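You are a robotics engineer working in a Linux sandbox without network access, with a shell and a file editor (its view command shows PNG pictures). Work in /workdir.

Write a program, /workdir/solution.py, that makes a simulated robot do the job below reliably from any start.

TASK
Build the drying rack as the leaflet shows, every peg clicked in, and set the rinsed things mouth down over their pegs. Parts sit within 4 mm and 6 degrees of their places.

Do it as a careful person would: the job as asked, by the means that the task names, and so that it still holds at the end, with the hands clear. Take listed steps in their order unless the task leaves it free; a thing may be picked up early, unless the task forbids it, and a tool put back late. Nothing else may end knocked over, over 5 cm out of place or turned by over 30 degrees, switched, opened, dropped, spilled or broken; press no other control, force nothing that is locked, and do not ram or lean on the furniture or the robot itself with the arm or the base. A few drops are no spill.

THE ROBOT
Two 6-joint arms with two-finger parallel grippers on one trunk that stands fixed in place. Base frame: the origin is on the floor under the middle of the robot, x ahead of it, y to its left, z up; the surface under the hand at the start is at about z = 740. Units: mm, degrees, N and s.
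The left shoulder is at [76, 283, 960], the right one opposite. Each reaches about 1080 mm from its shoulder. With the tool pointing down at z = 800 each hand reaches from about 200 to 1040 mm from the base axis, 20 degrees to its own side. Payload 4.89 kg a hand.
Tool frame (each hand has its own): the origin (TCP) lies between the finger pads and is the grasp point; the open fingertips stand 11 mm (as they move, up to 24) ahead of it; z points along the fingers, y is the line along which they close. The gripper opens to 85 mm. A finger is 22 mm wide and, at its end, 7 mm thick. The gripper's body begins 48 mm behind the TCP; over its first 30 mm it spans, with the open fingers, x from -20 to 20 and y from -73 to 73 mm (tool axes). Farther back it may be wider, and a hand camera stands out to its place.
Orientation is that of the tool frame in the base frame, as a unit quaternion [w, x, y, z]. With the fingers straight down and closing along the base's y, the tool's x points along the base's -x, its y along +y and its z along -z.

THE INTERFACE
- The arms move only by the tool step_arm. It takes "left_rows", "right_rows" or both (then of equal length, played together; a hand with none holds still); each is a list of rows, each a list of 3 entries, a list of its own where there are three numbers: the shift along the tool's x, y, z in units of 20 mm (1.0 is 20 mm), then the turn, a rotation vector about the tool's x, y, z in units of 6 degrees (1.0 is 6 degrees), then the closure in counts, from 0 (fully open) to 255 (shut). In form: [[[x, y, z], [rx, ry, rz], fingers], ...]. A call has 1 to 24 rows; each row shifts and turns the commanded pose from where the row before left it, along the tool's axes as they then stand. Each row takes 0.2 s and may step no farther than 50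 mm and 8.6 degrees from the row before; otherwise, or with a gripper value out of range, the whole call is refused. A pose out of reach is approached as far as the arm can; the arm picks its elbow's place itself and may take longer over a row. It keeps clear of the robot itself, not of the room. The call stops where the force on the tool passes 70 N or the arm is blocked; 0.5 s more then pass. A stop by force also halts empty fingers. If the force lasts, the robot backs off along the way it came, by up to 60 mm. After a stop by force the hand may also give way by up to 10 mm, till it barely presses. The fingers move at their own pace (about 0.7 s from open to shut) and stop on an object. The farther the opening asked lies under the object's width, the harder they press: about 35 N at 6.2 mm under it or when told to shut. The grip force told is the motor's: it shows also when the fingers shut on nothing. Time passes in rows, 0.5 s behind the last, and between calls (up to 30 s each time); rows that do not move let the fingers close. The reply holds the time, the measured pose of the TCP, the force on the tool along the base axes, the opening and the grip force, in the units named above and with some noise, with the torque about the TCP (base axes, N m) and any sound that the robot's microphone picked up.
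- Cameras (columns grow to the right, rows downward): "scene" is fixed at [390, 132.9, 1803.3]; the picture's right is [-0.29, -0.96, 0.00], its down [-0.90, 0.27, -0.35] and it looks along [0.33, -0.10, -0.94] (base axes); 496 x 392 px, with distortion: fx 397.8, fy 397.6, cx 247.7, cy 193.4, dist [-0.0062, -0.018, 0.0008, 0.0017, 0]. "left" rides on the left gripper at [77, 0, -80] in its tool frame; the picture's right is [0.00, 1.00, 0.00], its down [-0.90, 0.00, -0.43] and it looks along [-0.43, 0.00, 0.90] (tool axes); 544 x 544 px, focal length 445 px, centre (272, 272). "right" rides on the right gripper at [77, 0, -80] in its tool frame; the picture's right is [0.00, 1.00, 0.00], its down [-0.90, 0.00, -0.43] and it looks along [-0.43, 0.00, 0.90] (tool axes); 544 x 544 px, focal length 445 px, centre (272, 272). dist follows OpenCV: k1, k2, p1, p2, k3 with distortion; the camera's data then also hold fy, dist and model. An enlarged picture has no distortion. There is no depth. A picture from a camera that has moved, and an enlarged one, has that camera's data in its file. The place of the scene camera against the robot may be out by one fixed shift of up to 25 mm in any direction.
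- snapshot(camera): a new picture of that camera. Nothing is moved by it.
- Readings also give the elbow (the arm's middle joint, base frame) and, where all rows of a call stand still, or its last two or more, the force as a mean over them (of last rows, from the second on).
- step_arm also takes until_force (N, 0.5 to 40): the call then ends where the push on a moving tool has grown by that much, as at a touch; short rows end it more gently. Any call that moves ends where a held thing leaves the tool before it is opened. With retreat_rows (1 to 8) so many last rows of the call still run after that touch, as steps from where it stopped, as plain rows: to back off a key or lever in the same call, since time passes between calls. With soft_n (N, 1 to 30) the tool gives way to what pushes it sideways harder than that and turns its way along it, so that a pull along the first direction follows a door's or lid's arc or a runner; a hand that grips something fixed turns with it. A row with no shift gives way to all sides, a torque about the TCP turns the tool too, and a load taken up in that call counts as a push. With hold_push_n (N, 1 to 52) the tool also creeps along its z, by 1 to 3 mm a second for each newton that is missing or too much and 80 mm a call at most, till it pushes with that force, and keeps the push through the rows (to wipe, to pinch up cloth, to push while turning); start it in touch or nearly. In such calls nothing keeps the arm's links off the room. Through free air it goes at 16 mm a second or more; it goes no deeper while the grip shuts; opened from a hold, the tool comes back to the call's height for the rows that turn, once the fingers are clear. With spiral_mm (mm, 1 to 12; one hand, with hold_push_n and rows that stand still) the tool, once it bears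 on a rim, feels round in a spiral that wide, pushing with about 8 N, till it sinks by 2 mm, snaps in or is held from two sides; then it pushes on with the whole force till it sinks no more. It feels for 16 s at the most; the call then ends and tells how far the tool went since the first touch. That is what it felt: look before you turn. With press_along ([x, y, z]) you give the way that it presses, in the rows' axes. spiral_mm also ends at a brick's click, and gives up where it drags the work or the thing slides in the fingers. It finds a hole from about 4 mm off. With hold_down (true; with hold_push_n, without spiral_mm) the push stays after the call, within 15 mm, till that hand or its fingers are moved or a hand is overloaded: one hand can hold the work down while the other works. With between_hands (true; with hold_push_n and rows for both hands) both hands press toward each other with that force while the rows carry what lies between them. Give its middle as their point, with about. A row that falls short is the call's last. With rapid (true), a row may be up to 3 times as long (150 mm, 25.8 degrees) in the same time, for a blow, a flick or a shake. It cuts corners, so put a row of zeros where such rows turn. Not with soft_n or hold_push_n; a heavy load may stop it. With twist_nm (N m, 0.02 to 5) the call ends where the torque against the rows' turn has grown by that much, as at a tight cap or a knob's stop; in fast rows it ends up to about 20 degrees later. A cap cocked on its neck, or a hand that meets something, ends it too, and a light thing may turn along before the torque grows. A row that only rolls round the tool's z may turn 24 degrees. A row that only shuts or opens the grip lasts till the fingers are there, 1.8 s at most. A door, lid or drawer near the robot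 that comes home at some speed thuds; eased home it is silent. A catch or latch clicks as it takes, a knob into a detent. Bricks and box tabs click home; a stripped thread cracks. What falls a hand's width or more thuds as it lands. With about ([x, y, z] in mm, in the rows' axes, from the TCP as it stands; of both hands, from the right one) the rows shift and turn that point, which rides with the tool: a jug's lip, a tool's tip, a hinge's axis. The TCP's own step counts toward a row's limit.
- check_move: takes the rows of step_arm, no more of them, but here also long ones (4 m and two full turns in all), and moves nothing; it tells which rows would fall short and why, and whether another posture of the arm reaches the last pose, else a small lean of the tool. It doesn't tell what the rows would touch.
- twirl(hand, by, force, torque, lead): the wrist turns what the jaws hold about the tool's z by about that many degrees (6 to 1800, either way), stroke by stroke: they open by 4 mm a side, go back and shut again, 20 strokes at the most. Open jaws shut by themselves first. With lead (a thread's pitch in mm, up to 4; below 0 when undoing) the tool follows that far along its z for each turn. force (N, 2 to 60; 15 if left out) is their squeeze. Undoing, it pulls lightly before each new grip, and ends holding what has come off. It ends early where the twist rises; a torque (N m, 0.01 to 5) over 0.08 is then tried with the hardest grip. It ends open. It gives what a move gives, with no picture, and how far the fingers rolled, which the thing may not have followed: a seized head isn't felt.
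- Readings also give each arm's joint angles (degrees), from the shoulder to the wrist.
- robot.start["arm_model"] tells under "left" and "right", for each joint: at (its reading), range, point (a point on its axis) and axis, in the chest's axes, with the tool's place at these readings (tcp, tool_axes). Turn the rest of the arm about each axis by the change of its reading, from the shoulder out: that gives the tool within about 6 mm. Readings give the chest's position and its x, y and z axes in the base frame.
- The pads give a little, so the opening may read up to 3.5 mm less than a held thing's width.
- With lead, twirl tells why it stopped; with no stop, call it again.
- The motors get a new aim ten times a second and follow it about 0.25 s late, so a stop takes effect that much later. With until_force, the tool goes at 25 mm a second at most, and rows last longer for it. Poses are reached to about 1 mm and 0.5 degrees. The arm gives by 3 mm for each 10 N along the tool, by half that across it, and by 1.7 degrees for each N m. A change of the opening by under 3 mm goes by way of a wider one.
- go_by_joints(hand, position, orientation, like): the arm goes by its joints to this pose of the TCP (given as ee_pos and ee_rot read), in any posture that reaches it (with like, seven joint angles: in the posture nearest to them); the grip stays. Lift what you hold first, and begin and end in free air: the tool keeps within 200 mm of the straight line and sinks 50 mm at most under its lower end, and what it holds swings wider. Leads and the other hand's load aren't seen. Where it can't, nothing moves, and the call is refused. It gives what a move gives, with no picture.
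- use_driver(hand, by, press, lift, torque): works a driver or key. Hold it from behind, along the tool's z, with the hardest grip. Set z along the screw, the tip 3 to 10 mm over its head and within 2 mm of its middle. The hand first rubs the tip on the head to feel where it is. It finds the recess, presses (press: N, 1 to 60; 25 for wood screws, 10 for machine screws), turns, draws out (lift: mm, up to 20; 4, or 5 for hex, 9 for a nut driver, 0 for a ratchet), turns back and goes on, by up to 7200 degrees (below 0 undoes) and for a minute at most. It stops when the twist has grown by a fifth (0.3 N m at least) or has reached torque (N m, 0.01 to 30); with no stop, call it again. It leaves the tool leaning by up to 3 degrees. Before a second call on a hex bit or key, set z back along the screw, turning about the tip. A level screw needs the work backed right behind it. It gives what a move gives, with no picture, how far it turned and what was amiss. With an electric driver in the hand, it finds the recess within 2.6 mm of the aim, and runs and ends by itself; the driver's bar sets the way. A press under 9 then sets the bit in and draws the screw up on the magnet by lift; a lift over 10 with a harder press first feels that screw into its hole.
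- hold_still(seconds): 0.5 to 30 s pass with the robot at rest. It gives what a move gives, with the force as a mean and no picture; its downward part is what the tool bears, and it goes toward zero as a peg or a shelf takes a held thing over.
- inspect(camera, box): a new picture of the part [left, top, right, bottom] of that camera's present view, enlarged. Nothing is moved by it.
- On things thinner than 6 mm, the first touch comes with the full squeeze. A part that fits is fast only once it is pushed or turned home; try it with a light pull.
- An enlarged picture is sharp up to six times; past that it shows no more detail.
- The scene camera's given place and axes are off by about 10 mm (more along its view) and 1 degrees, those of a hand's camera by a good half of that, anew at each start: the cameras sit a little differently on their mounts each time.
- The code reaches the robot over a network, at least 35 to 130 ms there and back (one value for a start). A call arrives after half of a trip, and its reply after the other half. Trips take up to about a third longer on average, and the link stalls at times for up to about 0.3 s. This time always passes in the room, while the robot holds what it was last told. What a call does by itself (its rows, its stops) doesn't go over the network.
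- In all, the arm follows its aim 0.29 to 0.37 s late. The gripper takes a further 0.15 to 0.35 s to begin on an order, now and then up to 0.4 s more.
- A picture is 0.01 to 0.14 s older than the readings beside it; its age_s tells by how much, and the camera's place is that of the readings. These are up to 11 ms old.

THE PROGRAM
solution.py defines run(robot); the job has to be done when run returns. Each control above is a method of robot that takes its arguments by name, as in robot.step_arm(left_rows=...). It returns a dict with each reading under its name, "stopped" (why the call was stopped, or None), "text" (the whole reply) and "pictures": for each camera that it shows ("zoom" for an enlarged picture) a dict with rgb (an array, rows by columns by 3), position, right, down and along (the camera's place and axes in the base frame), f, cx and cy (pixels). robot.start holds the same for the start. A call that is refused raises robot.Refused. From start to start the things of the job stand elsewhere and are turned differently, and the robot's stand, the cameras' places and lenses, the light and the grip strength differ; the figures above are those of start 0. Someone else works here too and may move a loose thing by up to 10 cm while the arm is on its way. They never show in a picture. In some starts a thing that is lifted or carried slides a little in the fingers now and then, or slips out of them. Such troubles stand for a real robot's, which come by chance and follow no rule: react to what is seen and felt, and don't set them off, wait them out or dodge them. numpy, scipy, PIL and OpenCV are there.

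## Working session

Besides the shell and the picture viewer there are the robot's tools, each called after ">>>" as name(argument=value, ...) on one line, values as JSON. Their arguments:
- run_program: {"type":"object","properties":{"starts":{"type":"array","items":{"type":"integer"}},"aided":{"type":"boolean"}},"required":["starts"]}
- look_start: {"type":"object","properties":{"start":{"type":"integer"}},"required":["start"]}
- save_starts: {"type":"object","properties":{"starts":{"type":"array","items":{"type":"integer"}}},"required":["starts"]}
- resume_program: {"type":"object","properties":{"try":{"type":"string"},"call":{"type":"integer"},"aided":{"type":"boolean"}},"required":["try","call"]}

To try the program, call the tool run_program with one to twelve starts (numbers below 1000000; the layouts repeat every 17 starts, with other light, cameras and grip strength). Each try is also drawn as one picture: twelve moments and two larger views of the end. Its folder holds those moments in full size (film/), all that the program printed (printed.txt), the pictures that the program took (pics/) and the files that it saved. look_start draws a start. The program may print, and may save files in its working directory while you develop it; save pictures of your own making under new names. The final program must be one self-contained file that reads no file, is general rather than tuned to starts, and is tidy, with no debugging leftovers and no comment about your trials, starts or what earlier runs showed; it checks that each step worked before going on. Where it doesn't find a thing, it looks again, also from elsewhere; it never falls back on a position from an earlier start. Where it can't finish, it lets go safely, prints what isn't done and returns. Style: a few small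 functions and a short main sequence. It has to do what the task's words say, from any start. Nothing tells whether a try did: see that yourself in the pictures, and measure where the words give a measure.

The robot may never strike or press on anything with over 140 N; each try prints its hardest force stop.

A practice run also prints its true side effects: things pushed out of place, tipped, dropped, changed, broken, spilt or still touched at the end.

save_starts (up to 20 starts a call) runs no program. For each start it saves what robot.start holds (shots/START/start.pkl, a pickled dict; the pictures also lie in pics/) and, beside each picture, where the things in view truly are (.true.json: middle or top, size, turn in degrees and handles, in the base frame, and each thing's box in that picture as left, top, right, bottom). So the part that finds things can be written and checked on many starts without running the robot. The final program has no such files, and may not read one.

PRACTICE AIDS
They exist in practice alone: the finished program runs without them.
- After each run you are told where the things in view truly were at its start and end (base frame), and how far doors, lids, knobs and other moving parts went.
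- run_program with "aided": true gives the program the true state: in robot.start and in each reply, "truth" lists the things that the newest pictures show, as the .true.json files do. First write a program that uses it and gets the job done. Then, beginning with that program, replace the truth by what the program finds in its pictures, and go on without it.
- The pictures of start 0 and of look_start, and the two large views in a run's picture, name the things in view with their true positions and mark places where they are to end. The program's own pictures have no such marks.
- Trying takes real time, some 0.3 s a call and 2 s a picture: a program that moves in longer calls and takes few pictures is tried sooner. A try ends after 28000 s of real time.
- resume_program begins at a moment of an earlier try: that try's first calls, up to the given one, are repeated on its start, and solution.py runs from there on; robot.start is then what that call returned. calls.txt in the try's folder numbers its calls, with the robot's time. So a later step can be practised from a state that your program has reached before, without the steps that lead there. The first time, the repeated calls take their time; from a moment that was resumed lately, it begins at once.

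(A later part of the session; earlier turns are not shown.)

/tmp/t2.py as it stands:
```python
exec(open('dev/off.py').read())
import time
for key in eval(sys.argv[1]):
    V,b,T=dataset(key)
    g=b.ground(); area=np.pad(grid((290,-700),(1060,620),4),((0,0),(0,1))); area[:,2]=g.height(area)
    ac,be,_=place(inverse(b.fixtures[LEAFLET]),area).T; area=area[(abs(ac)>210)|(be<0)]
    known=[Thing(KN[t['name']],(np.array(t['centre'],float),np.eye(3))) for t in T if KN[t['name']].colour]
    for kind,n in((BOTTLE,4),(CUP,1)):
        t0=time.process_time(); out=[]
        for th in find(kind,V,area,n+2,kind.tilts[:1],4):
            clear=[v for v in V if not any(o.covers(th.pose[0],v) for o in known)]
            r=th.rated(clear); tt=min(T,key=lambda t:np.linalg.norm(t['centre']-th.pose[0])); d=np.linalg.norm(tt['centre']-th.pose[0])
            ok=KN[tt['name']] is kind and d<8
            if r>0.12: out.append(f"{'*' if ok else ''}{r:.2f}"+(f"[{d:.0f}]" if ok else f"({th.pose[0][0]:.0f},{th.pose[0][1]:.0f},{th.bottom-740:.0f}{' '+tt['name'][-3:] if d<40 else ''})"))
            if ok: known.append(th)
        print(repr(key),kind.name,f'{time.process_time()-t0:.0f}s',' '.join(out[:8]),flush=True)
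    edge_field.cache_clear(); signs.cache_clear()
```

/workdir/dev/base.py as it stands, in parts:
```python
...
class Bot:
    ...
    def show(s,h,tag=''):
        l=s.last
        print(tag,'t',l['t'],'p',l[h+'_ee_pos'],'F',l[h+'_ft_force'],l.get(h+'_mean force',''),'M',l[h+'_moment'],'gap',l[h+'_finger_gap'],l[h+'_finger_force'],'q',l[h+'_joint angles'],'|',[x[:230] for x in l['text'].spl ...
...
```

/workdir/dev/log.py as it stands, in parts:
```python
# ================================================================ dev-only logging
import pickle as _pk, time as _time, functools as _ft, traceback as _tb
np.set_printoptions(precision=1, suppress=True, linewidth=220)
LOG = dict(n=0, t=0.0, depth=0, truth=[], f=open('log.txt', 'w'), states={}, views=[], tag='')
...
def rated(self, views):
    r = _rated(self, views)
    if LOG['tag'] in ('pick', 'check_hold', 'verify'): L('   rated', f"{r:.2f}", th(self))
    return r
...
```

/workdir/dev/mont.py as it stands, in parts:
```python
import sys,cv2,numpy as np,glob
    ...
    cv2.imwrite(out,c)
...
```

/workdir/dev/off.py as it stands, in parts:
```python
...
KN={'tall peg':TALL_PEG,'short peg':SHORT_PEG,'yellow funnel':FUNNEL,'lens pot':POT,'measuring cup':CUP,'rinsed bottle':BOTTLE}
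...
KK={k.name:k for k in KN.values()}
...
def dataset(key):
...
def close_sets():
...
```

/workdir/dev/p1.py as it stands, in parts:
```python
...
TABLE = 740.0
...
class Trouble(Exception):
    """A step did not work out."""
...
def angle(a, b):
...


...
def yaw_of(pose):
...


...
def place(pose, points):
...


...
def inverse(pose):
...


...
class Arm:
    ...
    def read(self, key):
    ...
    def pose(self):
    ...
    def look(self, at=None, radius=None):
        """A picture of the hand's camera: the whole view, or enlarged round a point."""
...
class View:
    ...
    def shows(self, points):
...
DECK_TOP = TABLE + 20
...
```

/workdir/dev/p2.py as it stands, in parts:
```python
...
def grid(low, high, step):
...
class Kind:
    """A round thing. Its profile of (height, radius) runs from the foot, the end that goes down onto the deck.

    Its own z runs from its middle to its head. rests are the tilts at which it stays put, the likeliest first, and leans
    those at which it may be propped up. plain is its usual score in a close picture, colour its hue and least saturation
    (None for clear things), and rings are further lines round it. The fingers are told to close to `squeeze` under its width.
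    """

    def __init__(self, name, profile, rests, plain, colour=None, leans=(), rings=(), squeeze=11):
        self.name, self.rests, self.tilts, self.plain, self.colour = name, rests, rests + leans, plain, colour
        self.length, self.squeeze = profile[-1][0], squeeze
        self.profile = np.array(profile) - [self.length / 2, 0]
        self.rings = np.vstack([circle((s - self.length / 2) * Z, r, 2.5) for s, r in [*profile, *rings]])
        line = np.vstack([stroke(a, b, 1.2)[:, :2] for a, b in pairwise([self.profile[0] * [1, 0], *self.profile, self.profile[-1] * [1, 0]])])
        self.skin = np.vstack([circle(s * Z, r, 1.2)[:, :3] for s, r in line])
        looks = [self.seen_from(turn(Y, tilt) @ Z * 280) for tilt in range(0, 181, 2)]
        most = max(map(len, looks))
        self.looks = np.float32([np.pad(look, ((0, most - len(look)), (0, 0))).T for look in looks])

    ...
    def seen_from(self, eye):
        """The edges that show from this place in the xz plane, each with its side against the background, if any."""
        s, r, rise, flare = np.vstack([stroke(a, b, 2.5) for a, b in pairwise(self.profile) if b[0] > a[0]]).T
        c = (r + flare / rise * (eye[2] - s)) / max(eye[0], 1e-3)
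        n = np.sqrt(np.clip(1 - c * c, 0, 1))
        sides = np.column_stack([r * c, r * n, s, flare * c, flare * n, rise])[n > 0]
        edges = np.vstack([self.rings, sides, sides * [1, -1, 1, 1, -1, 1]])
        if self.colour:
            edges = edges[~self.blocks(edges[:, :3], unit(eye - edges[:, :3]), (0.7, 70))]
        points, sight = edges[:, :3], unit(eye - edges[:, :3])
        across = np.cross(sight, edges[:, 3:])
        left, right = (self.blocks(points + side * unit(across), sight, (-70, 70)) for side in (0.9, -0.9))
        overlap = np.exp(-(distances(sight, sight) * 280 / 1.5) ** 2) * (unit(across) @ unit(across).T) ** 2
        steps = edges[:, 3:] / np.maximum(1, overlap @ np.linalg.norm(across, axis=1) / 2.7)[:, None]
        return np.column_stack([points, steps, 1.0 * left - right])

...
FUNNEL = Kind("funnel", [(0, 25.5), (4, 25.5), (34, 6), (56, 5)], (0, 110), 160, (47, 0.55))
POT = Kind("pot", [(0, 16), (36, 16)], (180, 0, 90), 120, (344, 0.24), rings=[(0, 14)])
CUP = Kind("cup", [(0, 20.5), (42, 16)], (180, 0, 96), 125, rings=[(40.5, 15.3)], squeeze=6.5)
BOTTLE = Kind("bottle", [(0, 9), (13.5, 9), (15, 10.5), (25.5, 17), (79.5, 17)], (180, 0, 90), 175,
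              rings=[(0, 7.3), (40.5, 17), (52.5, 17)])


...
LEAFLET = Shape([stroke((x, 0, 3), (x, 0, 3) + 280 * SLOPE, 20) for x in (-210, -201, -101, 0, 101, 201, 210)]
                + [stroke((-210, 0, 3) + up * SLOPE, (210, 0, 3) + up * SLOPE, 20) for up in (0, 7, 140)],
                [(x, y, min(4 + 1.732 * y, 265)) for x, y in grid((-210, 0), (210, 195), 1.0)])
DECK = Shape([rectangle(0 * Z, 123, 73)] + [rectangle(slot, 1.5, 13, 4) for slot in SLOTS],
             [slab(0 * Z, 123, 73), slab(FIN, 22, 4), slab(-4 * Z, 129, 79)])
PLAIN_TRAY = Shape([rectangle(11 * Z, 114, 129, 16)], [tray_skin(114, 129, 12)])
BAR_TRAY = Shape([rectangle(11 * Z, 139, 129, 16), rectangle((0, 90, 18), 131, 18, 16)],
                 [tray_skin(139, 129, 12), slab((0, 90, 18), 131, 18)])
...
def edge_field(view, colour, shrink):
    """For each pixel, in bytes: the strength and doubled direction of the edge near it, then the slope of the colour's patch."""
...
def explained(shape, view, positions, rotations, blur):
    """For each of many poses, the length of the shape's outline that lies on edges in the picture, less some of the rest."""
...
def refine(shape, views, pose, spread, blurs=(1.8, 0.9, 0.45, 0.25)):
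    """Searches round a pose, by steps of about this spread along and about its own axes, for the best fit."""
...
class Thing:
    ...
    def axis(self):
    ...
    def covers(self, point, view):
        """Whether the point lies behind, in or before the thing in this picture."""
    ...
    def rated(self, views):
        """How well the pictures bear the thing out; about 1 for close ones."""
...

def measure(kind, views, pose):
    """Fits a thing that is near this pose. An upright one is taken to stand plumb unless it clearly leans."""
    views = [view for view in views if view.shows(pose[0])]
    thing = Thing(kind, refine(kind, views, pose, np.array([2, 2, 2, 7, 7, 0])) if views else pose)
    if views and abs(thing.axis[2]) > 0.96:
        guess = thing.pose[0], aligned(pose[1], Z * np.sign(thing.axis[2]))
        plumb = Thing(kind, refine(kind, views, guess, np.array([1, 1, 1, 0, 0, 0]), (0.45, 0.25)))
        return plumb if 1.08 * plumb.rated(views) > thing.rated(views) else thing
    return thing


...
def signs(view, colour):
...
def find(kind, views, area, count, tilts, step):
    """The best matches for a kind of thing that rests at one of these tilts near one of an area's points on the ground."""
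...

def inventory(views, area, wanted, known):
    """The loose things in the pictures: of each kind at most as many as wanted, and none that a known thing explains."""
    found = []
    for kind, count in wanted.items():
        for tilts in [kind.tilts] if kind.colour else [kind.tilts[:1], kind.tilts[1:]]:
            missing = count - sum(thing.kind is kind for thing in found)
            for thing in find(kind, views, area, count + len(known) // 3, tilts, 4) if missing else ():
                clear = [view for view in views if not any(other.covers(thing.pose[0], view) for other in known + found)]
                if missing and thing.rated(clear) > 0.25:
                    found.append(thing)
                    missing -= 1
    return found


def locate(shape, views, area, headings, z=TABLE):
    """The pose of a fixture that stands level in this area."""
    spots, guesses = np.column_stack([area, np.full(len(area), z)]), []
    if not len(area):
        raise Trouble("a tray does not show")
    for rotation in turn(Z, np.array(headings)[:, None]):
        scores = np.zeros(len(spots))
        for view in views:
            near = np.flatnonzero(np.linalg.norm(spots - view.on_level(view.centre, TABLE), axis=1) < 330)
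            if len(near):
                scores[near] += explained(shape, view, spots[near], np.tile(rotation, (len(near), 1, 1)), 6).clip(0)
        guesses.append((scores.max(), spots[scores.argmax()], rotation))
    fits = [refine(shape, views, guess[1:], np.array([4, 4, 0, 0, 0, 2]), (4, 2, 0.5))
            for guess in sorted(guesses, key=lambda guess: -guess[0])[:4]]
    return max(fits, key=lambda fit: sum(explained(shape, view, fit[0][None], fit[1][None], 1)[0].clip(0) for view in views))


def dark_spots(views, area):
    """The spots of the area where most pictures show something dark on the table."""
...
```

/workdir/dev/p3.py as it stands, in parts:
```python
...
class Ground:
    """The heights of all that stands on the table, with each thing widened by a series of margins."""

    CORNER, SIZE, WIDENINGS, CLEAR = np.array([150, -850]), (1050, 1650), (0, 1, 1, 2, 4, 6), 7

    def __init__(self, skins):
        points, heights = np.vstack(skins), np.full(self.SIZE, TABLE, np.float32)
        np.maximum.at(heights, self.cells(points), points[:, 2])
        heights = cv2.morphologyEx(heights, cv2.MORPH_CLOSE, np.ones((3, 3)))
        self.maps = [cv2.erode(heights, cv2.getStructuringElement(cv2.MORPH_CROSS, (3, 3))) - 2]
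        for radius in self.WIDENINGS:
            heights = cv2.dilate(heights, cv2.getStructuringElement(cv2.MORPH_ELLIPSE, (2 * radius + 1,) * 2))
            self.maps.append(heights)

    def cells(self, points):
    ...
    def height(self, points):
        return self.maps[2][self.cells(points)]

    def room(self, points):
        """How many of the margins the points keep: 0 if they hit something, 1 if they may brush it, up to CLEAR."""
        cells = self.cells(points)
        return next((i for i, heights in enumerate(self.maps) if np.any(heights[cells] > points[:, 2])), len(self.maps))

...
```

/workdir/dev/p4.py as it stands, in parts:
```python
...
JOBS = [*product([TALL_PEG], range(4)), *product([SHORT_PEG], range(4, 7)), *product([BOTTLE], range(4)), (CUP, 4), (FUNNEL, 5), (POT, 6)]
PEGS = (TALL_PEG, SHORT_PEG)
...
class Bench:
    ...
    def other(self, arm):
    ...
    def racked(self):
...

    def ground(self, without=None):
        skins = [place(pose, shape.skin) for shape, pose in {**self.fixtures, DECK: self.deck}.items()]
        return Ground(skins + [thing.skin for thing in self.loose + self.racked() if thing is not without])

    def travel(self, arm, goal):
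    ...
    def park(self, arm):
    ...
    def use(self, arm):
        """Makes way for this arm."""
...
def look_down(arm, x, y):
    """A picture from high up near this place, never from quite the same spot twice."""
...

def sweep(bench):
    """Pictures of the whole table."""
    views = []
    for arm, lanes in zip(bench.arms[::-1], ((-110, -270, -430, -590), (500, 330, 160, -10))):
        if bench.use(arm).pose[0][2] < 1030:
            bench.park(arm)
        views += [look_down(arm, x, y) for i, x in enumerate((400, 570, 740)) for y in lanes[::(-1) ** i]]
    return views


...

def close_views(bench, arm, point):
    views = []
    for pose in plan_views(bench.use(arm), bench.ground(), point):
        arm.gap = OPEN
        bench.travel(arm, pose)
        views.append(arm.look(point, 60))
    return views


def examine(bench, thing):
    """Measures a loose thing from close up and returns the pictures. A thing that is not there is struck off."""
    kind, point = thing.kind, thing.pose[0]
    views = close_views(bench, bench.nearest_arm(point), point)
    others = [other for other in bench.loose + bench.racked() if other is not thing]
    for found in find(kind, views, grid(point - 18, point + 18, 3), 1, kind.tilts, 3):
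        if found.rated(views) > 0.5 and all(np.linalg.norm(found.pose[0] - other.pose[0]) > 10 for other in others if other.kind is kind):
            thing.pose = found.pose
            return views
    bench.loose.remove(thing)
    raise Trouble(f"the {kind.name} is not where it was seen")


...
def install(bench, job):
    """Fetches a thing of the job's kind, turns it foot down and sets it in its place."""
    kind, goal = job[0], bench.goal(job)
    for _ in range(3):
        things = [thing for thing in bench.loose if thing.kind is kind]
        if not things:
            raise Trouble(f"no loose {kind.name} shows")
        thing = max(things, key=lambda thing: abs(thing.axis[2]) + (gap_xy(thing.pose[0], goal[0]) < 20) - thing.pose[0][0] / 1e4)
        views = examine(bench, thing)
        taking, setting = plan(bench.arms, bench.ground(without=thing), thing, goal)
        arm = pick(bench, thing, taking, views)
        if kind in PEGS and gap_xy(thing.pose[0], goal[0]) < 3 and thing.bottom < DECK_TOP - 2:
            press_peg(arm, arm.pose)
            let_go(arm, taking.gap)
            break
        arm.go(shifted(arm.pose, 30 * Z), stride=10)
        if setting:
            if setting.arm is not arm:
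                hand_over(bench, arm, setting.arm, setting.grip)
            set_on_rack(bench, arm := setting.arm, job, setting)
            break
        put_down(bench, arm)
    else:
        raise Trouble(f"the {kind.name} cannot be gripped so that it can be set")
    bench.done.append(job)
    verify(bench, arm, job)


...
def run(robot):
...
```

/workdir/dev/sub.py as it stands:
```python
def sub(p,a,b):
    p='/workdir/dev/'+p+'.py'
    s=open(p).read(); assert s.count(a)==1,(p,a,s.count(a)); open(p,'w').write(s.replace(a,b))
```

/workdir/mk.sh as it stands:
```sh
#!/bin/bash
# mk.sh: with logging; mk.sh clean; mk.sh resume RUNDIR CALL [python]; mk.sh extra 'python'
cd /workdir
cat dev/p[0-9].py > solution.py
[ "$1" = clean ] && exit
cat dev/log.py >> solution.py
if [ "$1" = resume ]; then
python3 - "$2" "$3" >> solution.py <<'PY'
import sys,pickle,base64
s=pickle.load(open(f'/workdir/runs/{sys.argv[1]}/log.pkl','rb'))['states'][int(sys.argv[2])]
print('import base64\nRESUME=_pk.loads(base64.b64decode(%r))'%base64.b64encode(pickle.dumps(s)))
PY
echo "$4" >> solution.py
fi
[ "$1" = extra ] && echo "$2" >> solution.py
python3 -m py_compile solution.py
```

View /workdir/v/a.png

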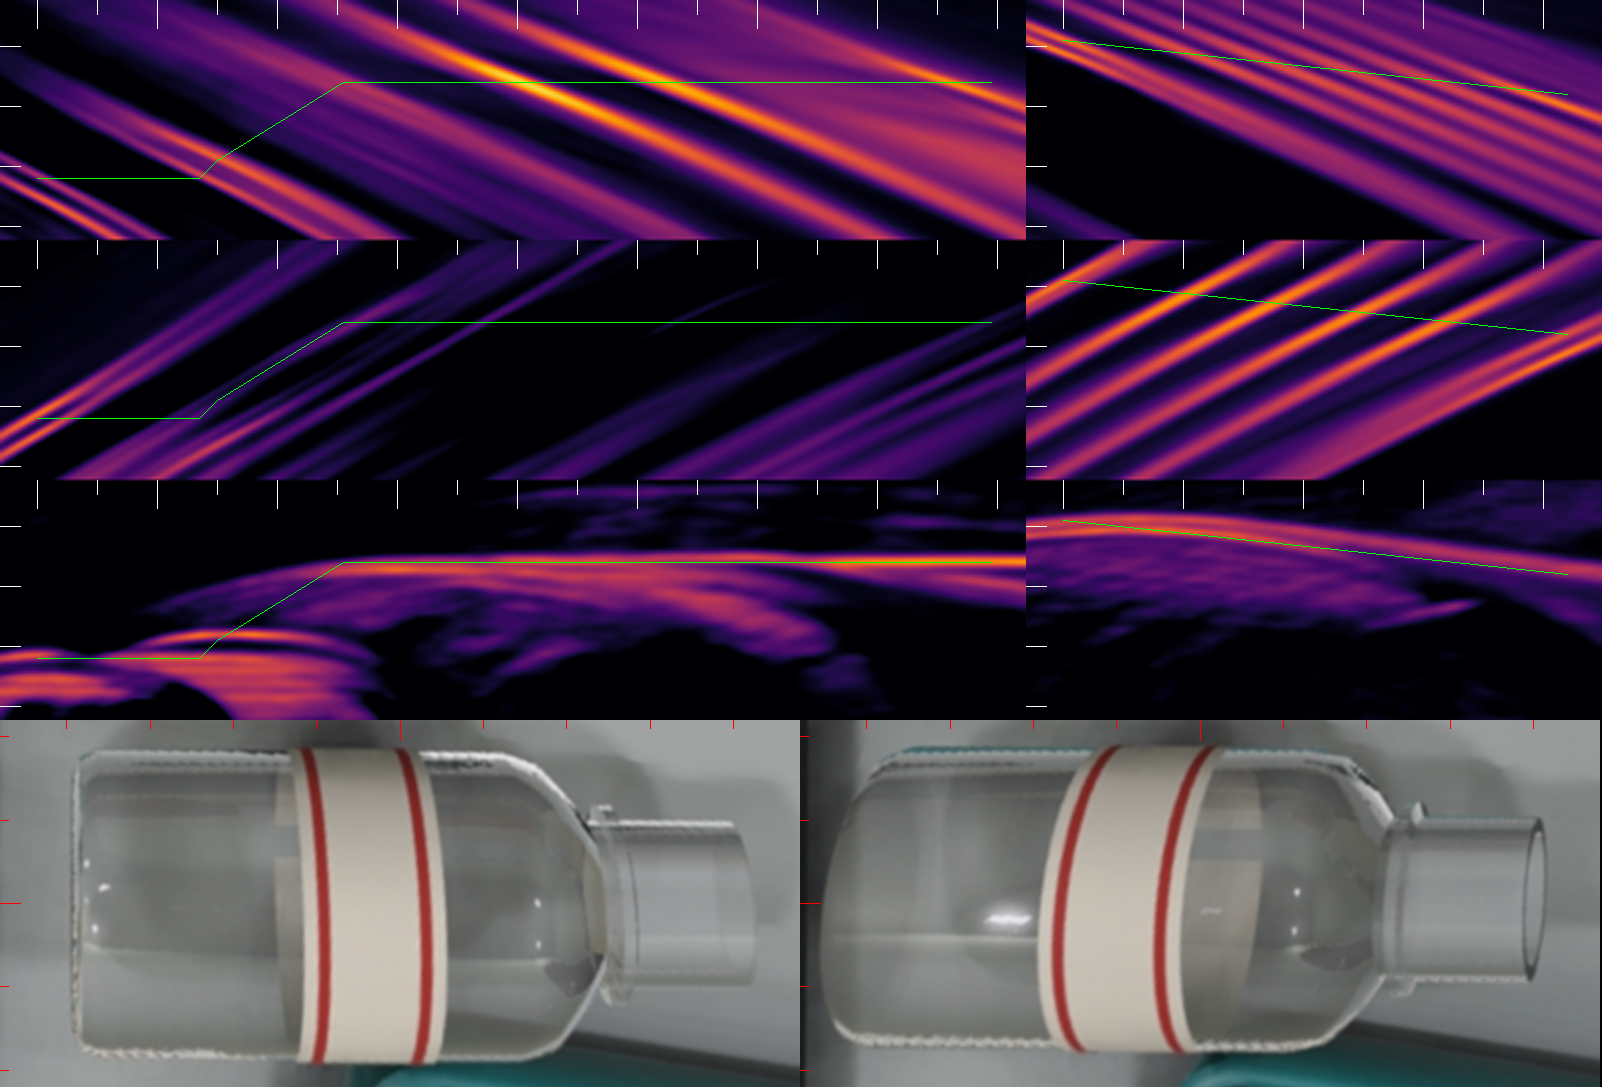

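```bash
cd /workdir; cat > /tmp/ed3.py <<'E'
exec(open('dev/sub.py').read())
sub('p2','''rings=(), squeeze=11):''','''rings=(), squeeze=11, hollow=False):''')
sub('p2','''self.length, self.squeeze = profile[-1][0], squeeze''','''self.length, self.squeeze, self.hollow = profile[-1][0], squeeze, hollow''')
sub('p2','''        if self.colour:
            edges = edges[~self''','''        if not self.hollow:
            edges = edges[~self''')
sub('p2','''CUP = Kind("cup", [(0, 20.5), (42, 16)], (180, 0, 96), 125, rings=[(40.5, 15.3)], squeeze=6.5)
BOTTLE = Kind("bottle", [(0, 9), (13.5, 9), (15, 10.5), (25.5, 17), (79.5, 17)], (180, 0, 90), 175,
              rings=[(0, 7.3), (40.5, 17), (52.5, 17)])
''','''CUP = Kind("cup", [(0, 20.5), (42, 16)], (180, 0, 96), 125, squeeze=6.5, hollow=True,
           rings=[(10.5, 19.4), (17.3, 18.6), (24.2, 17.9), (31.2, 17.1), (40.5, 15.3)])
BOTTLE = Kind("bottle", [(0, 9.2), (15, 9.2), (15, 11), (17.3, 11), (19, 10), (26, 17), (78.5, 17), (79.5, 15.5)], (180, 0, 90), 175,
              rings=[(0, 7.6), (37.6, 17), (39, 17), (40.5, 17), (50.8, 17), (52.3, 17), (53.6, 17)])
''')
E
python3 /tmp/ed3.py; cat > /tmp/t8.py <<'E'
exec(open('dev/off.py').read())
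C=close_sets()
for kind in [KK[n] for n in sys.argv[1:]]:
  for key,t,vs in C:
    if KN[t['name']] is not kind: continue
    p=np.array(t['centre'],float); vs=vs[:2]
    a=np.pad(grid(p-18,p+18,3),((0,0),(0,1)))+(740 if p[2]-kind.length/2<742 else 744)*Z
    F=find(kind,vs,a,1,kind.tilts,3); o=CUP if kind is BOTTLE else BOTTLE
    G=find(o,vs,a,1,o.tilts,3)
    print(kind.name,key,F[0].pose[0]-p,f"tilt {angle(F[0].axis,Z):.0f} {F[0].rated(vs):.2f} | wrong {max([f.rated(vs) for f in F if angle(f.axis,F[0].axis)>30],default=0):.2f} other {max([g.rated(vs) for g in G],default=0):.2f}",flush=True)
    edge_field.cache_clear()
E
python3 /tmp/t8.py bottle > /tmp/o1.txt & python3 /tmp/t8.py cup; wait; cat /tmp/o1.txt
```

```text
cup 17 [-0.28  0.81 -1.71] tilt 180 1.95 | wrong 0.97 other 0.14
cup 18 [ 0.02  0.74 -0.76] tilt 180 2.22 | wrong 1.00 other 0.37
cup 19 [-0.59  0.53 -1.19] tilt 180 1.95 | wrong 0.00 other 0.34
cup 20 [ 0.24  0.91 -0.56] tilt 180 1.79 | wrong 0.85 other 0.30
cup 21 [ 0.98 -0.48 -0.65] tilt 180 2.17 | wrong 1.06 other 0.08
cup 22 [-1.44  0.97 -0.29] tilt 178 1.77 | wrong 0.00 other 0.09
cup 23 [-0.02  0.92 -0.56] tilt 180 1.76 | wrong 0.83 other 0.00
cup 25 [ 0.92 -0.84 -1.26] tilt 180 2.07 | wrong 0.99 other 0.32
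cup 26 [-0.02 -0.15 -0.71] tilt 180 2.19 | wrong 0.00 other 0.14
cup 27 [ 0.42 -1.13 -0.34] tilt 180 1.99 | wrong 0.85 other 0.06
cup 28 [-0.23  0.34 -0.92] tilt 180 1.94 | wrong 0.98 other 0.13
cup 29 [ 0.36 -1.52 -1.21] tilt 180 1.79 | wrong 0.00 other 0.21
cup 30 [-0.25  0.43 -0.99] tilt 180 1.95 | wrong 0.81 other 0.07
cup 31 [ 1.16 -0.46 -0.6 ] tilt 180 1.88 | wrong 0.91 other 0.42
cup 32 [ 0.53  0.57 -1.53] tilt 180 2.33 | wrong 1.27 other 0.20
cup 33 [ 0.9  -0.01 -0.32] tilt 180 2.16 | wrong 1.11 other 0.20
bottle 17 [-0.37  0.52 -0.8 ] tilt 180 0.94 | wrong 0.00 other 0.49
bottle 18 [ 0.29  0.34 -1.44] tilt 180 1.16 | wrong 0.13 other 0.65
bottle 19 [-0.98  0.58 -0.35] tilt 180 0.93 | wrong 0.00 other 0.52
bottle 20 [ 0.5   0.64 -0.52] tilt 180 1.05 | wrong 0.22 other 0.57
bottle 21 [ 0.7   0.03 -0.38] tilt 180 1.13 | wrong 0.00 other 0.61
bottle 22 [-0.91  0.91 -0.68] tilt 180 0.85 | wrong 0.04 other 0.47
bottle 23 [ 0.27  0.99 -0.86] tilt 180 1.07 | wrong 0.00 other 0.67
bottle 25 [ 0.03 -1.04 -1.01] tilt 180 1.02 | wrong 0.00 other 0.51
bottle 26 [ 0.31  0.19 -0.28] tilt 180 1.07 | wrong 0.00 other 0.60
bottle 27 [ 0.11 -0.1  -0.18] tilt 180 0.97 | wrong 0.13 other 0.51
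bottle 28 [-0.1   0.53 -0.2 ] tilt 180 1.08 | wrong 0.15 other 0.57
bottle 29 [-0.07 -1.25 -2.1 ] tilt 180 0.94 | wrong 0.00 other 0.47
bottle 30 [-0.11  1.02 -0.02] tilt 91 0.99 | wrong 0.42 other 1.04
bottle 31 [ 0.71 -1.18 -0.38] tilt 180 1.31 | wrong 0.21 other 0.79
bottle 32 [ 0.92  0.93 -0.55] tilt 180 1.36 | wrong 0.20 other 0.77
bottle 33 [ 0.6  -0.77 -0.26] tilt 180 1.16 | wrong 0.00 other 0.73
```

```bash
cd /workdir; sed -i 's/(180, 0, 96), 125, squeeze/(180, 0, 96), 240, squeeze/; s/(180, 0, 90), 175,$/(180, 0, 90), 180,/' dev/p2.py; sed -i 's/if r>0.12/if r>0.1/' /tmp/t2.py
python3 /tmp/t2.py "[17,19,20,22,23,26,27,29,31,32]" > /tmp/o1.txt 2>&1 & python3 /tmp/t2.py "['1','2','4','9','10','13','14','15']" ; wait; cat /tmp/o1.txt
```

```text
'1' bottle 10s *0.57[1] *0.57[0] *0.56[0] *0.56[1]
'1' cup 12s 0.48(616,-87,13) *0.24[1] 0.19(732,-249,-3)
'2' bottle 10s *0.69[2] *0.65[2] *0.65[2] *0.53[2]
'2' cup 10s 0.46(717,-88,11) 0.40(705,-87,12) *0.28[2]
'4' bottle 11s *0.72[2] *0.70[1] *0.70[1] *0.68[1] 0.15(684,-304,-1 tle) 0.12(361,-208,9)
'4' cup 7s *0.38[1] 0.28(564,-125,8)
'9' bottle 13s *0.82[1] *0.68[1] *0.59[1] *0.39[1]
'9' cup 6s 0.46(667,-36,14) *0.34[1]
'10' bottle 11s *0.56[0] *0.50[1] *0.44[0] *0.38[1]
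'10' cup 10s 0.35(621,-86,17) *0.22[1]
'13' bottle 10s *0.49[0] *0.49[1] *0.48[1]
'13' cup 9s 0.44(621,15,14) 0.13(519,-143,7 tle)
'14' bottle 10s *0.70[1] *0.66[1] *0.56[1] *0.43[2] 0.18(436,-104,20)
'14' cup 6s 
'15' bottle 12s *0.76[1] *0.71[1] *0.68[1] *0.55[2]
'15' cup 10s 0.40(670,-41,16) 0.27(791,-208,-3) *0.24[1]
17 bottle 7s *0.56[2] *0.56[1] *0.52[1] *0.43[1]
17 cup 6s 0.37(669,-41,9) *0.24[2] 0.10(670,33,22)
19 bottle 5s *0.60[1] *0.59[1] *0.53[2] *0.39[1] 0.11(575,102,11)
19 cup 4s 0.56(714,-87,15) 0.33(720,-87,17) *0.16[0]
20 bottle 8s *0.52[1] *0.45[1] *0.40[1] 0.14(492,95,20)
20 cup 5s 0.38(647,61,-3) *0.13[1] 0.13(676,22,5)
22 bottle 4s *0.56[3] *0.46[1] *0.41[1] *0.35[2]
22 cup 3s 0.11(676,-93,15)
23 bottle 6s *0.59[1] *0.54[1] *0.51[1] *0.50[1]
23 cup 5s 0.28(655,97,10) *0.27[1]
26 bottle 7s *0.68[1] *0.63[0] *0.42[1] 0.14(675,-497,-1 cup)
26 cup 4s *0.34[0] 0.33(667,-37,12)
27 bottle 4s *0.66[1] *0.53[1] *0.46[0]
27 cup 4s *0.29[1]
29 bottle 7s *0.57[1] *0.54[2] *0.49[2] *0.19[1] 0.18(590,-75,7)
29 cup 5s 0.45(644,-40,11) 0.40(667,-189,22) 0.18(722,-79,21) *0.14[1]
31 bottle 4s *0.77[2] *0.71[2] *0.62[1] *0.28[2] 0.20(442,-104,5)
31 cup 6s 0.45(789,34,7) 0.27(666,-68,16) *0.18[1] 0.17(687,-177,19)
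32 bottle 5s *0.77[2] *0.61[2] *0.61[2] *0.43[1]
32 cup 5s 0.47(669,-42,8)
```

```bash
cd /workdir; cat > /tmp/ed4.py <<'E'
exec(open('dev/sub.py').read())
s=open('dev/p2.py').read()
a=s.index('def inventory('); b=s.index('def locate(')
open('dev/p2.py','w').write(s[:a]+'''def candidates(kind, views, area, count):
    """What may be things of this kind in pictures from high up. Glass is sought in other ways than upright only if need be."""
    for tilts in [kind.tilts] if kind.colour else [kind.tilts[:1], kind.tilts[1:]]:
        yield from find(CUP_FROM_AFAR if kind is CUP else kind, views, area, count, tilts, 4)


'''+s[b:])
sub('p2','''BOTTLE = Kind(''','''CUP_FROM_AFAR = Kind("cup", [(0, 20.5), (42, 16)], (180, 0, 96), 125, hollow=True, rings=[(40.5, 15.3)])
BOTTLE = Kind(''')
sub('p2','''(None for clear things), and rings are further lines round it. The fingers are told to close to `squeeze` under its width.
''','''(None for clear things), and rings are further lines round it; those of a hollow thing show through it. The fingers are
    told to close to `squeeze` under its width.
''')
sub('p3','''    """The heights of all that stands on the table, with each thing widened by a series of margins."""''',
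 '''    """The heights, in tenths of a mm, of all that stands on the table, with each thing widened by a series of margins."""''')
sub('p3','''np.full(self.SIZE, TABLE, np.float32)
        np.maximum.at(heights, self.cells(points), points[:, 2])''','''np.full(self.SIZE, 10 * TABLE, np.int16)
        np.maximum.at(heights, self.cells(points), np.int16(10 * points[:, 2]))''')
sub('p3','(3, 3))) - 2]','(3, 3))) - 20]')
sub('p3','return self.maps[2][self.cells(points)]','return self.maps[2][self.cells(points)] / 10')
sub('p3','''        cells = self.cells(points)
        return next((i for i, heights in enumerate(self.maps) if np.any(heights[cells] > points[:, 2])), len(self.maps))''',
'''        cells, levels = self.cells(points), 10 * points[:, 2]
        return next((i for i, heights in enumerate(self.maps) if np.any(heights[cells] > levels)), len(self.maps))''')
sub('p4','''    def ground(self, without=None):
        skins = [place(pose, shape.skin) for shape, pose in {**self.fixtures, DECK: self.deck}.items()]
        return Ground(skins + [thing.skin for thing in self.loose + self.racked() if thing is not without])
''','''    def missing(self, kind):
        """How many things of this kind are neither on the rack nor known to be loose."""
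        return sum(job[0] is kind for job in JOBS) - sum(thing.kind is kind for thing in self.loose + self.racked())

    def ground(self, *without):
        skins = [place(pose, shape.skin) for shape, pose in {**self.fixtures, DECK: self.deck}.items()]
        return Ground(skins + [thing.skin for thing in self.loose + self.racked() if thing not in without])

    def area(self, low, high, step):
        """A grid of points on the table, the trays and the deck, leaving out what the leaflet hides."""
        points = np.pad(grid(low, high, step), ((0, 0), (0, 1)))
        points[:, 2] = self.ground(*self.loose).height(points).clip(max=DECK_TOP)
        across_leaflet, behind_leaflet, _ = place(inverse(self.fixtures[LEAFLET]), points).T
        return points[(abs(across_leaflet) > 210) | (behind_leaflet < 0)]
''')
sub('p4','bench.ground(without=thing)','bench.ground(thing)')
s=open('dev/p4.py').read()
a=s.index('def sweep('); b=s.index('def close_views(')
open('dev/p4.py','w').write(s[:a]+'''def sweep(bench, rows):
    """Pictures of the whole table, taken along rows at these distances ahead."""
    views = []
    for arm, lanes in zip(bench.arms[::-1], ((-110, -270, -430, -590), (500, 330, 160, -10))):
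        if bench.use(arm).pose[0][2] < 1030:
            bench.park(arm)
        views += [look_down(arm, x, y) for i, x in enumerate(rows) for y in lanes[::(-1) ** i]]
    return views


def locate_fixtures(bench, views):
    near_deck = grid(bench.deck[0] - 120, bench.deck[0] + 120, 8)
    bench.deck = locate(DECK, views, near_deck, yaw_of(bench.deck) + np.arange(-40, 41, 4), DECK_TOP)
    dark = dark_spots(views, grid((400, -600), (950, 600), 10))
    bar_tray = locate(BAR_TRAY, views, dark, range(0, 360, 5))
    plain_tray = locate(PLAIN_TRAY, views, dark[np.linalg.norm(dark - bar_tray[0][:2], axis=1) > 230], range(0, 180, 5))
    leaflet = locate(LEAFLET, views, grid((600, -500), (1050, 500), 12), range(-114, -65, 4))
    bench.fixtures = {BAR_TRAY: bar_tray, PLAIN_TRAY: plain_tray, LEAFLET: leaflet}


def gather(bench, kind, views):
    """Notes the missing things of a kind that these pictures show. Doubtful ones get a close look."""
    area = bench.area((290, -700), (1060, 620), 4)
    for found in candidates(kind, views, area, bench.missing(kind) + len(bench.done) // 3):
        known, thing = bench.loose + bench.racked(), Thing(kind, found.pose)
        rating = found.rated([view for view in views if not any(other.covers(found.pose[0], view) for other in known)])
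        if rating > 0.15:
            bench.loose.append(thing)
            if rating < 0.35 or not kind.colour and thing.axis[2] > -0.99:
                with suppress(Trouble):
                    examine(bench, thing)
        if not bench.missing(kind):
            return


def survey(bench):
    """Looks the whole table over and notes where everything is. What does not show is sought again from other places."""
    views = sweep(bench, (400, 570, 740))
    locate_fixtures(bench, views)
    bench.loose = []
    for rows in (None, (330, 490, 660, 820)):
        if kinds := [kind for kind in (*PEGS, FUNNEL, POT, BOTTLE, CUP) if bench.missing(kind)]:
            views = sweep(bench, rows) if rows else views
        for kind in kinds:
            gather(bench, kind, views)


'''+s[b:])
sub('p4','find(kind, views, grid(point - 18, point + 18, 3), 1, kind.tilts, 3)','find(kind, views, bench.area(point - 18, point + 18, 3), 1, kind.tilts, 3)')
sub('p4','found.rated(views) > 0.5 and','found.rated(views) > 0.55 and')
E
python3 /tmp/ed4.py
cat > /tmp/t9.py <<'E'
exec(open('dev/off.py').read())
import time,resource
for key in eval(sys.argv[1]):
    V,b,T=dataset(key); out=[]
    def near(th):
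        tt=min(T,key=lambda t:np.linalg.norm(t['centre']-th.pose[0])); return tt,np.linalg.norm(tt['centre']-th.pose[0])
    def examine(bench,th):
        tt,d=near(th); ok=KN[tt['name']] is th.kind and d<18
        out.append(f"exam {th.kind.name}:{ok}")
        if not ok: bench.loose.remove(th); raise Trouble('x')
    def sweep(b,rows):
        if len(rows)>3: out.append('SECOND SWEEP')
        return V
    t0=time.process_time(); survey(b)
    print(repr(key),f"{time.process_time()-t0:.0f}s",resource.getrusage(0).ru_maxrss//1024,'MB',len(b.loose),' '.join(f"{t.kind.name[0]}{t.rated(V):.2f}[{near(t)[1]:.0f}{'' if abs(min(angle(t.axis,Z),angle(t.axis,-Z))-min(near(t)[0]['tilt'],180-near(t)[0]['tilt']))<15 else '!'}]" for t in b.loose),out,flush=True)
    edge_field.cache_clear(); signs.cache_clear()
E
python3 /tmp/t9.py "['1','2','4','9']" > /tmp/o1.txt 2>&1 & python3 /tmp/t9.py "['10','13','14','15']" ; wait; cat /tmp/o1.txt
```

```text
'10' 71s 261 MB 14 t0.96[1] t0.95[1] t0.95[1] t0.63[1] s1.03[2] s0.89[1] s0.70[4] f0.72[2] p0.70[1] b0.56[0] b0.50[1] b0.44[0] b0.38[1] c0.23[1] []
'13' 164s 268 MB 14 t0.95[1] t0.94[1] t0.93[1] t0.70[1] s1.07[1] s1.04[0] s0.93[0] f1.01[1] p0.85[0] b0.49[0] b0.49[1] b0.48[1] b0.70[1] c0.21[1] ['exam bottle:True']
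'14' 62s 271 MB 14 t0.98[1] t0.96[1] t0.88[0] t0.77[1] s1.05[1] s1.01[1] s0.79[1] f0.84[2] p0.78[1] b0.71[1] b0.66[1] b0.56[1] b0.43[2] c0.25[0] []
'15' 70s 276 MB 14 t0.95[1] t0.94[1] t0.94[1] t0.90[1] s1.09[1] s0.95[1] s0.90[1] f0.71[1] p0.79[1] b0.75[1] b0.71[1] b0.68[1] b0.55[2] c0.24[1] []
'1' 75s 262 MB 14 t0.93[1] t0.89[1] t0.75[1] t0.69[1] s0.99[1] s0.96[1] s0.94[1] f0.73[1] p0.94[1] b0.57[1] b0.57[0] b0.56[0] b0.56[1] c0.23[1] []
'2' 68s 271 MB 14 t0.94[1] t0.78[1] t0.77[1] t0.69[1] s0.94[1] s0.94[2] s0.89[1] f0.96[2] p0.73[2] b0.69[2] b0.65[2] b0.65[2] b0.53[2] c0.27[1] []
'4' 71s 271 MB 14 t0.91[1] t0.86[1] t0.68[2] t0.58[1] s0.96[1] s0.95[1] s0.92[1] f0.97[3] p0.73[1] b0.72[2] b0.70[1] b0.70[1] b0.68[1] c0.38[1] []
'9' 66s 275 MB 14 t0.91[0] t0.79[2] t0.67[1] t0.67[1] s0.96[1] s0.90[2] s0.71[3] f0.79[1] p0.68[2] b0.82[1] b0.68[1] b0.59[1] b0.39[1] c0.34[1] []
```

```bash
cd /workdir; cat > /tmp/t10.py <<'E'
exec(open('dev/off.py').read())
import cProfile,pstats
V,b,T=dataset('10')
def sweep(b,rows): return V
cProfile.run('survey(b)','/tmp/prof'); pstats.Stats('/tmp/prof').sort_stats('cumtime').print_stats(22); print(edge_field.cache_info())
E
python3 /tmp/t10.py | cut -c1-150 | tail -32; nproc; python3 -c "import cv2; print(cv2.getNumThreads())"
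```

```text
         3795502 function calls (3795002 primitive calls) in 65.227 seconds

   Ordered by: cumulative time
   List reduced from 288 to 22 due to restriction <22>

   ncalls  tottime  percall  cumtime  percall filename:lineno(function)
        1    0.000    0.000   65.227   65.227 {built-in method builtins.exec}
        1    0.000    0.000   65.226   65.226 <string>:1(<module>)
        1    0.000    0.000   65.226   65.226 sol:1004(survey)
    38821   29.243    0.001   52.146    0.001 sol:509(explained)
        6    0.002    0.000   43.109    7.185 sol:989(gather)
       35    0.004    0.000   42.507    1.214 sol:618(candidates)
        6    0.188    0.031   42.503    7.084 sol:600(find)
     2968    0.188    0.000   40.420    0.014 {built-in method builtins.sum}
      112    0.412    0.004   33.692    0.301 sol:527(refine)
    30720    0.181    0.000   32.616    0.001 sol:534(<genexpr>)
       56    0.003    0.000   23.405    0.418 sol:577(measure)
        1    0.000    0.000   22.117   22.117 sol:979(locate_fixtures)
        4    0.373    0.093   21.713    5.428 sol:624(locate)
      606    0.239    0.000   10.702    0.018 sol:540(support)
    38821    9.918    0.000    9.918    0.000 {remap}
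       41    0.011    0.000    7.277    0.177 sol:588(likely_spots)
     1025    0.014    0.000    7.164    0.007 sol:590(<genexpr>)
     1008    0.386    0.000    5.375    0.005 sol:243(sample)
    26068    2.021    0.000    3.674    0.000 sol:445(outline)
    16251    3.548    0.000    3.548    0.000 sol:234(pixels)
    15243    0.533    0.000    3.436    0.000 sol:239(shows)
    39028    3.036    0.000    3.036    0.000 sol:489(unpacked)


CacheInfo(hits=38814, misses=214, maxsize=100, currsize=100)
2
2
```

```bash
cd /workdir; cat > /tmp/ed5.py <<'E'
exec(open('dev/sub.py').read())
sub('p2','''    views = [view for view in views if view.shows(pose[0])]
    thing''','''    views = facing(views, pose[0], 5)
    thing''')
sub('p2','''def measure(''','''def facing(views, point, most):
    """The pictures that show the point nearest to their middle."""
    return sorted((view for view in views if view.shows(point)), key=lambda view: angle(point - view.pose[0], view.pose[1][:, 2]))[:most]


def measure(''')
sub('p2','''    fits = [refine(shape, views, guess[1:], np.array([4, 4, 0, 0, 0, 2]), (4, 2, 0.5))
            for guess in sorted(guesses, key=lambda guess: -guess[0])[:4]]''','''    fits = [refine(shape, facing(views, spot, 6) or views, (spot, rotation), np.array([4, 4, 0, 0, 0, 2]), (4, 2, 0.5))
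            for _, spot, rotation in sorted(guesses, key=lambda guess: -guess[0])[:4]]''')
E
python3 /tmp/ed5.py
sed -i 's/^    t0=time.process_time(); survey(b)/    old=dict(b.fixtures); old[DECK]=b.deck; t0=time.process_time(); survey(b); out.append([(round(gap_xy(p[0],old[k][0]),1),round((yaw_of(p)-yaw_of(old[k])+90)%180-90,1)) for k,p in {**b.fixtures,DECK:b.deck}.items()])/' /tmp/t9.py
python3 /tmp/t9.py "['1','2','4','9']" > /tmp/o1.txt 2>&1 & python3 /tmp/t9.py "['10','13','14','15']" ; wait; cat /tmp/o1.txt
```

```text
'10' 47s 260 MB 14 t0.93[1] t0.92[1] t0.91[1] t0.63[1] s0.97[2] s0.90[1] s0.68[4] f0.72[2] p0.70[1] b0.54[1] b0.50[1] b0.45[0] b0.38[1] c0.22[1] [[(np.float64(0.3), np.float64(-0.0)), (np.float64(1.3), np.float64(-0.2)), (np.float64(0.1), np.float64(-0.0)), (np.float64(0.3), np.float64(-0.1))]]
'13' 124s 265 MB 14 t0.94[1] t0.92[0] t0.92[0] t0.68[1] s1.09[1] s1.01[1] s0.93[0] f1.00[1] p0.85[1] b0.49[0] b0.48[1] b0.48[0] b0.70[1] c0.19[1] ['exam bottle:True', [(np.float64(0.4), np.float64(-0.0)), (np.float64(0.6), np.float64(-0.1)), (np.float64(0.2), np.float64(0.1)), (np.float64(0.4), np.float64(0.0))]]
'14' 52s 272 MB 14 t0.97[1] t0.94[1] t0.88[1] t0.77[1] s1.06[1] s1.00[1] s0.79[2] f0.84[2] p0.78[1] b0.70[1] b0.66[1] b0.56[1] b0.43[2] c0.24[0] [[(np.float64(0.2), np.float64(-0.0)), (np.float64(0.5), np.float64(-0.1)), (np.float64(0.4), np.float64(-0.1)), (np.float64(0.1), np.float64(0.0))]]
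'15' 48s 274 MB 14 t0.95[1] t0.94[1] t0.93[1] t0.90[1] s1.07[1] s0.95[1] s0.88[1] f0.68[2] p0.79[2] b0.77[1] b0.69[1] b0.68[1] b0.55[2] c0.24[1] [[(np.float64(0.7), np.float64(-0.2)), (np.float64(0.4), np.float64(0.1)), (np.float64(0.1), np.float64(-0.1)), (np.float64(0.3), np.float64(0.0))]]
'1' 51s 265 MB 14 t0.90[1] t0.90[1] t0.71[1] t0.70[1] s0.98[2] s0.94[1] s0.92[1] f0.73[1] p0.93[1] b0.57[1] b0.56[0] b0.56[0] b0.56[1] c0.23[1] [[(np.float64(0.2), np.float64(0.1)), (np.float64(0.3), np.float64(0.1)), (np.float64(0.2), np.float64(0.2)), (np.float64(0.3), np.float64(0.1))]]
'2' 44s 265 MB 14 t0.95[1] t0.78[1] t0.77[1] t0.69[1] s0.94[1] s0.92[2] s0.90[1] f0.94[2] p0.73[2] b0.68[2] b0.65[2] b0.65[2] b0.53[2] c0.28[1] [[(np.float64(0.3), np.float64(0.0)), (np.float64(0.2), np.float64(-0.1)), (np.float64(0.1), np.float64(0.0)), (np.float64(0.3), np.float64(0.0))]]
'4' 49s 270 MB 14 t0.91[1] t0.84[1] t0.68[2] t0.58[1] s0.96[1] s0.95[1] s0.91[1] f0.97[3] p0.69[2] b0.72[1] b0.71[1] b0.70[1] b0.68[1] c0.37[1] [[(np.float64(0.1), np.float64(-0.0)), (np.float64(0.4), np.float64(-0.0)), (np.float64(0.3), np.float64(-0.1)), (np.float64(0.1), np.float64(-0.1))]]
'9' 50s 274 MB 14 t0.91[0] t0.79[2] t0.68[0] t0.67[1] s0.96[1] s0.90[2] s0.69[4] f0.78[1] p0.68[2] b0.82[1] b0.68[1] b0.59[1] b0.38[1] c0.34[1] [[(np.float64(0.1), np.float64(-0.1)), (np.float64(0.4), np.float64(0.1)), (np.float64(0.3), np.float64(0.0)), (np.float64(0.1), np.float64(0.0))]]
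```

```bash
cd /workdir; cat > /tmp/ed6.py <<'E'
exec(open('dev/sub.py').read())
sub('p2','''    return max(fits, key=lambda fit: sum(explained(shape, view, fit[0][None], fit[1][None], 1)[0].clip(0) for view in views))
''','''    fit = max(fits, key=lambda fit: sum(explained(shape, view, fit[0][None], fit[1][None], 1)[0].clip(0) for view in views))
    return refine(shape, views, fit, np.array([1, 1, 0, 0, 0, 0.5]), (1, 0.5))
''')
sub('log',"if LOG['tag'] in ('pick', 'check_hold', 'verify')","if LOG['tag'] in ('pick', 'check_hold', 'verify', 'examine') and _sys._getframe(1).f_code.co_name in ('pick', 'check_hold', 'verify', 'examine') or _sys._getframe(1).f_code.co_name == 'gather' and r > 0.1")
sub('log',"import pickle as _pk,","import sys as _sys, pickle as _pk,")
E
python3 /tmp/ed6.py; ./mk.sh
cat > dev/mem.sh <<'E'
#!/bin/bash
while true; do free -m | awk '/Mem/{printf "%s ", $3}' >> /tmp/mem.txt; sleep 20; done
E
chmod +x dev/mem.sh; : > /tmp/mem.txt; pgrep -f mem.sh || (setsid nohup dev/mem.sh >/dev/null 2>&1 &)
```

```text
(no output)
```

>>> run_program(starts=[35,36,43,44,46,47,48,49], aided=true)

```text
start 35: the simulator could not run this start; take another

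start 36: the simulator could not run this start; take another

start 43: the simulator could not run this start; take another

start 44: the simulator could not run this start; take another

start 46: the simulator could not run this start; take another

start 47: the simulator could not run this start; take another

start 48: the simulator could not run this start; take another

start 49: the simulator could not run this start; take another
```

```bash
cd /workdir; cat /tmp/mem.txt; echo; ls runs | tail -10; for d in runs/022_*; do echo $d; ls $d; tail -2 $d/log.txt | cut -c1-200; done; uptime
```

```text
020_start7
020_start9
021_start1
021_start10
021_start13
021_start14
021_start15
021_start2
021_start4
021_start9
runs/022_*
 13:20:42 up 59 min,  0 users,  load average: 0.02, 0.86, 1.18ls: cannot access 'runs/022_*': No such file or directory
tail: cannot open 'runs/022_*/log.txt' for reading: No such file or directory
```

>>> run_program(starts=[35], aided=true)

```text
start 35: the program ran to its end; ended at 2079 s after 1042 calls; force stops 0; side effects: none; picture: runs/023_start35/film.png
truly, at the start (base frame, mm): drip tray middle [615.0, -88.0, 748.0], turned -90.0 degrees; peg deck middle [502.0, 252.0, 765.0], turned -59.0 degrees; rinsed bottle middle [456.0, -382.0, 780.0], turned -82.0 degrees; rinsed bottle middle [448.0, -100.0, 780.0], turned -17.0 degrees; rinsed bottle middle [461.0, -236.0, 780.0], turned -126.0 degrees; rinsed bottle middle [687.0, -533.0, 780.0], turned 82.0 degrees; measuring cup middle [692.0, -313.0, 765.0], turned 76.0 degrees; yellow funnel middle [640.0, -404.0, 772.0], turned 120.0 degrees; lens pot middle [840.0, -476.0, 758.0], turned 138.0 degrees; tall peg middle [766.0, 320.0, 765.0], turned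 -79.0 degrees; tall peg middle [813.0, 193.0, 749.0], turned -74.0 degrees; tall peg middle [826.0, 222.0, 771.0], turned 98.0 degrees; tall peg middle [741.0, 141.0, 775.0], turned 169.0 degrees; short peg middle [760.0, 365.0, 756.0], turned -128.0 degrees; short peg middle [806.0, 155.0, 756.0], turned 16.0 degrees; short peg middle [844.0, 155.0, 756.0], turned 40.0 degrees
truly, at the end (base frame, mm): drip tray middle [616.0, -88.0, 748.0], turned -90.0 degrees; peg deck middle [618.0, -87.0, 763.0], turned -90.0 degrees; rinsed bottle middle [662.0, -55.0, 804.0], turned -64.0 degrees; rinsed bottle middle [663.0, 4.0, 804.0], turned -74.0 degrees; rinsed bottle middle [418.0, -100.0, 780.0], turned -162.0 degrees; rinsed bottle middle [687.0, -533.0, 780.0], turned 82.0 degrees; measuring cup middle [692.0, -313.0, 765.0], turned 76.0 degrees; yellow funnel middle [640.0, -404.0, 772.0], turned 120.0 degrees; lens pot middle [840.0, -476.0, 758.0], turned 138.0 degrees; tall peg middle [662.0, -117.0, 783.0], turned -14.0 degrees; tall peg middle [662.0, -177.0, 783.0], turned 31.0 degrees; tall peg middle [662.0, -56.0, 783.0], turned 72.0 degrees; tall peg middle [662.0, 3.0, 783.0], turned 159.0 degrees; short peg middle [578.0, -7.0, 768.0], turned -148.0 degrees; short peg middle [579.0, -87.0, 768.0], turned 46.0 degrees; short peg middle [578.0, -167.0, 768.0], turned 61.0 degrees
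Trouble: the bottle does not sit in its place.
Trouble: the bottle does not go over its peg.
Trouble: the bottle does not go over its peg.
Trouble: the bottle does not go over its peg.
Gave up: the bottle does not go over its peg. Not done: bottle, bottle, bottle, cup, funnel, pot.
```

```bash
cd /workdir; cat /tmp/mem.txt; echo; grep -n 'persist\|!!' runs/023_start35/log.txt | cut -c1-150
```

```text
1:   0     0s persist seat_deck ()
48:  53    97s persist survey ()
107: 102   150s persist install ('tall peg', 0)
150: 131   228s persist install ('tall peg', 1)
191: 158   277s persist install ('tall peg', 2)
281: 220   395s persist install ('tall peg', 3)
349: 268   487s persist install ('short peg', 4)
391: 296   537s persist install ('short peg', 5)
431: 322   582s persist install ('short peg', 6)
471: 348   628s persist install ('bottle', 0)
545: 402   731s persist install ('bottle', 1)
615: 453   833s   !! verify the bottle does not sit in its place
658: 508   928s    !! examine the bottle is not where it was seen
667: 513   942s    !! examine the bottle is not where it was seen
677: 518   957s    !! examine the bottle is not where it was seen
688: 523   972s    !! examine the bottle is not where it was seen
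699: 528   985s    !! examine the bottle is not where it was seen
709: 533   999s    !! examine the bottle is not where it was seen
752: 603  1103s    !! examine the bottle is not where it was seen
765: 608  1147s    !! examine the bottle is not where it was seen
772: 612  1156s    !! examine the bottle is not where it was seen
783: 616  1164s    !! examine the bottle is not where it was seen
848: 654  1262s    !! lower_onto_peg the bottle does not go over its peg
849: 654  1262s   !! set_on_rack the bottle does not go over its peg
903: 722  1373s    !! examine the bottle is not where it was seen
921: 733  1429s    !! examine the bottle is not where it was seen
931: 738  1442s    !! examine the bottle is not where it was seen
940: 743  1457s    !! examine the bottle is not where it was seen
950: 748  1471s    !! examine the bottle is not where it was seen
995: 818  1565s    !! examine the bottle is not where it was seen
1004: 823  1607s    !! examine the bottle is not where it was seen
1012: 827  1615s    !! examine the bottle is not where it was seen
1052: 846  1667s    !! lower_onto_peg the bottle does not go over its peg
1053: 846  1667s   !! set_on_rack the bottle does not go over its peg
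1112: 916  1823s    !! examine the bottle is not where it was seen
1121: 921  1837s    !! examine the bottle is not where it was seen
1128: 925  1844s    !! examine the bottle is not where it was seen
1140: 931  1860s    !! examine the bottle is not where it was seen
1150: 936  1874s    !! examine the bottle is not where it was seen
1157: 940  1883s    !! examine the bottle is not where it was seen
1203:1011  2009s    !! examine the bottle is not where it was seen
1244:1030  2060s    !! lower_onto_peg the bottle does not go over its peg
1245:1030  2060s   !! set_on_rack the bottle does not go over its peg
1246:1030  2060s  !! persist the bottle does not go over its peg
```

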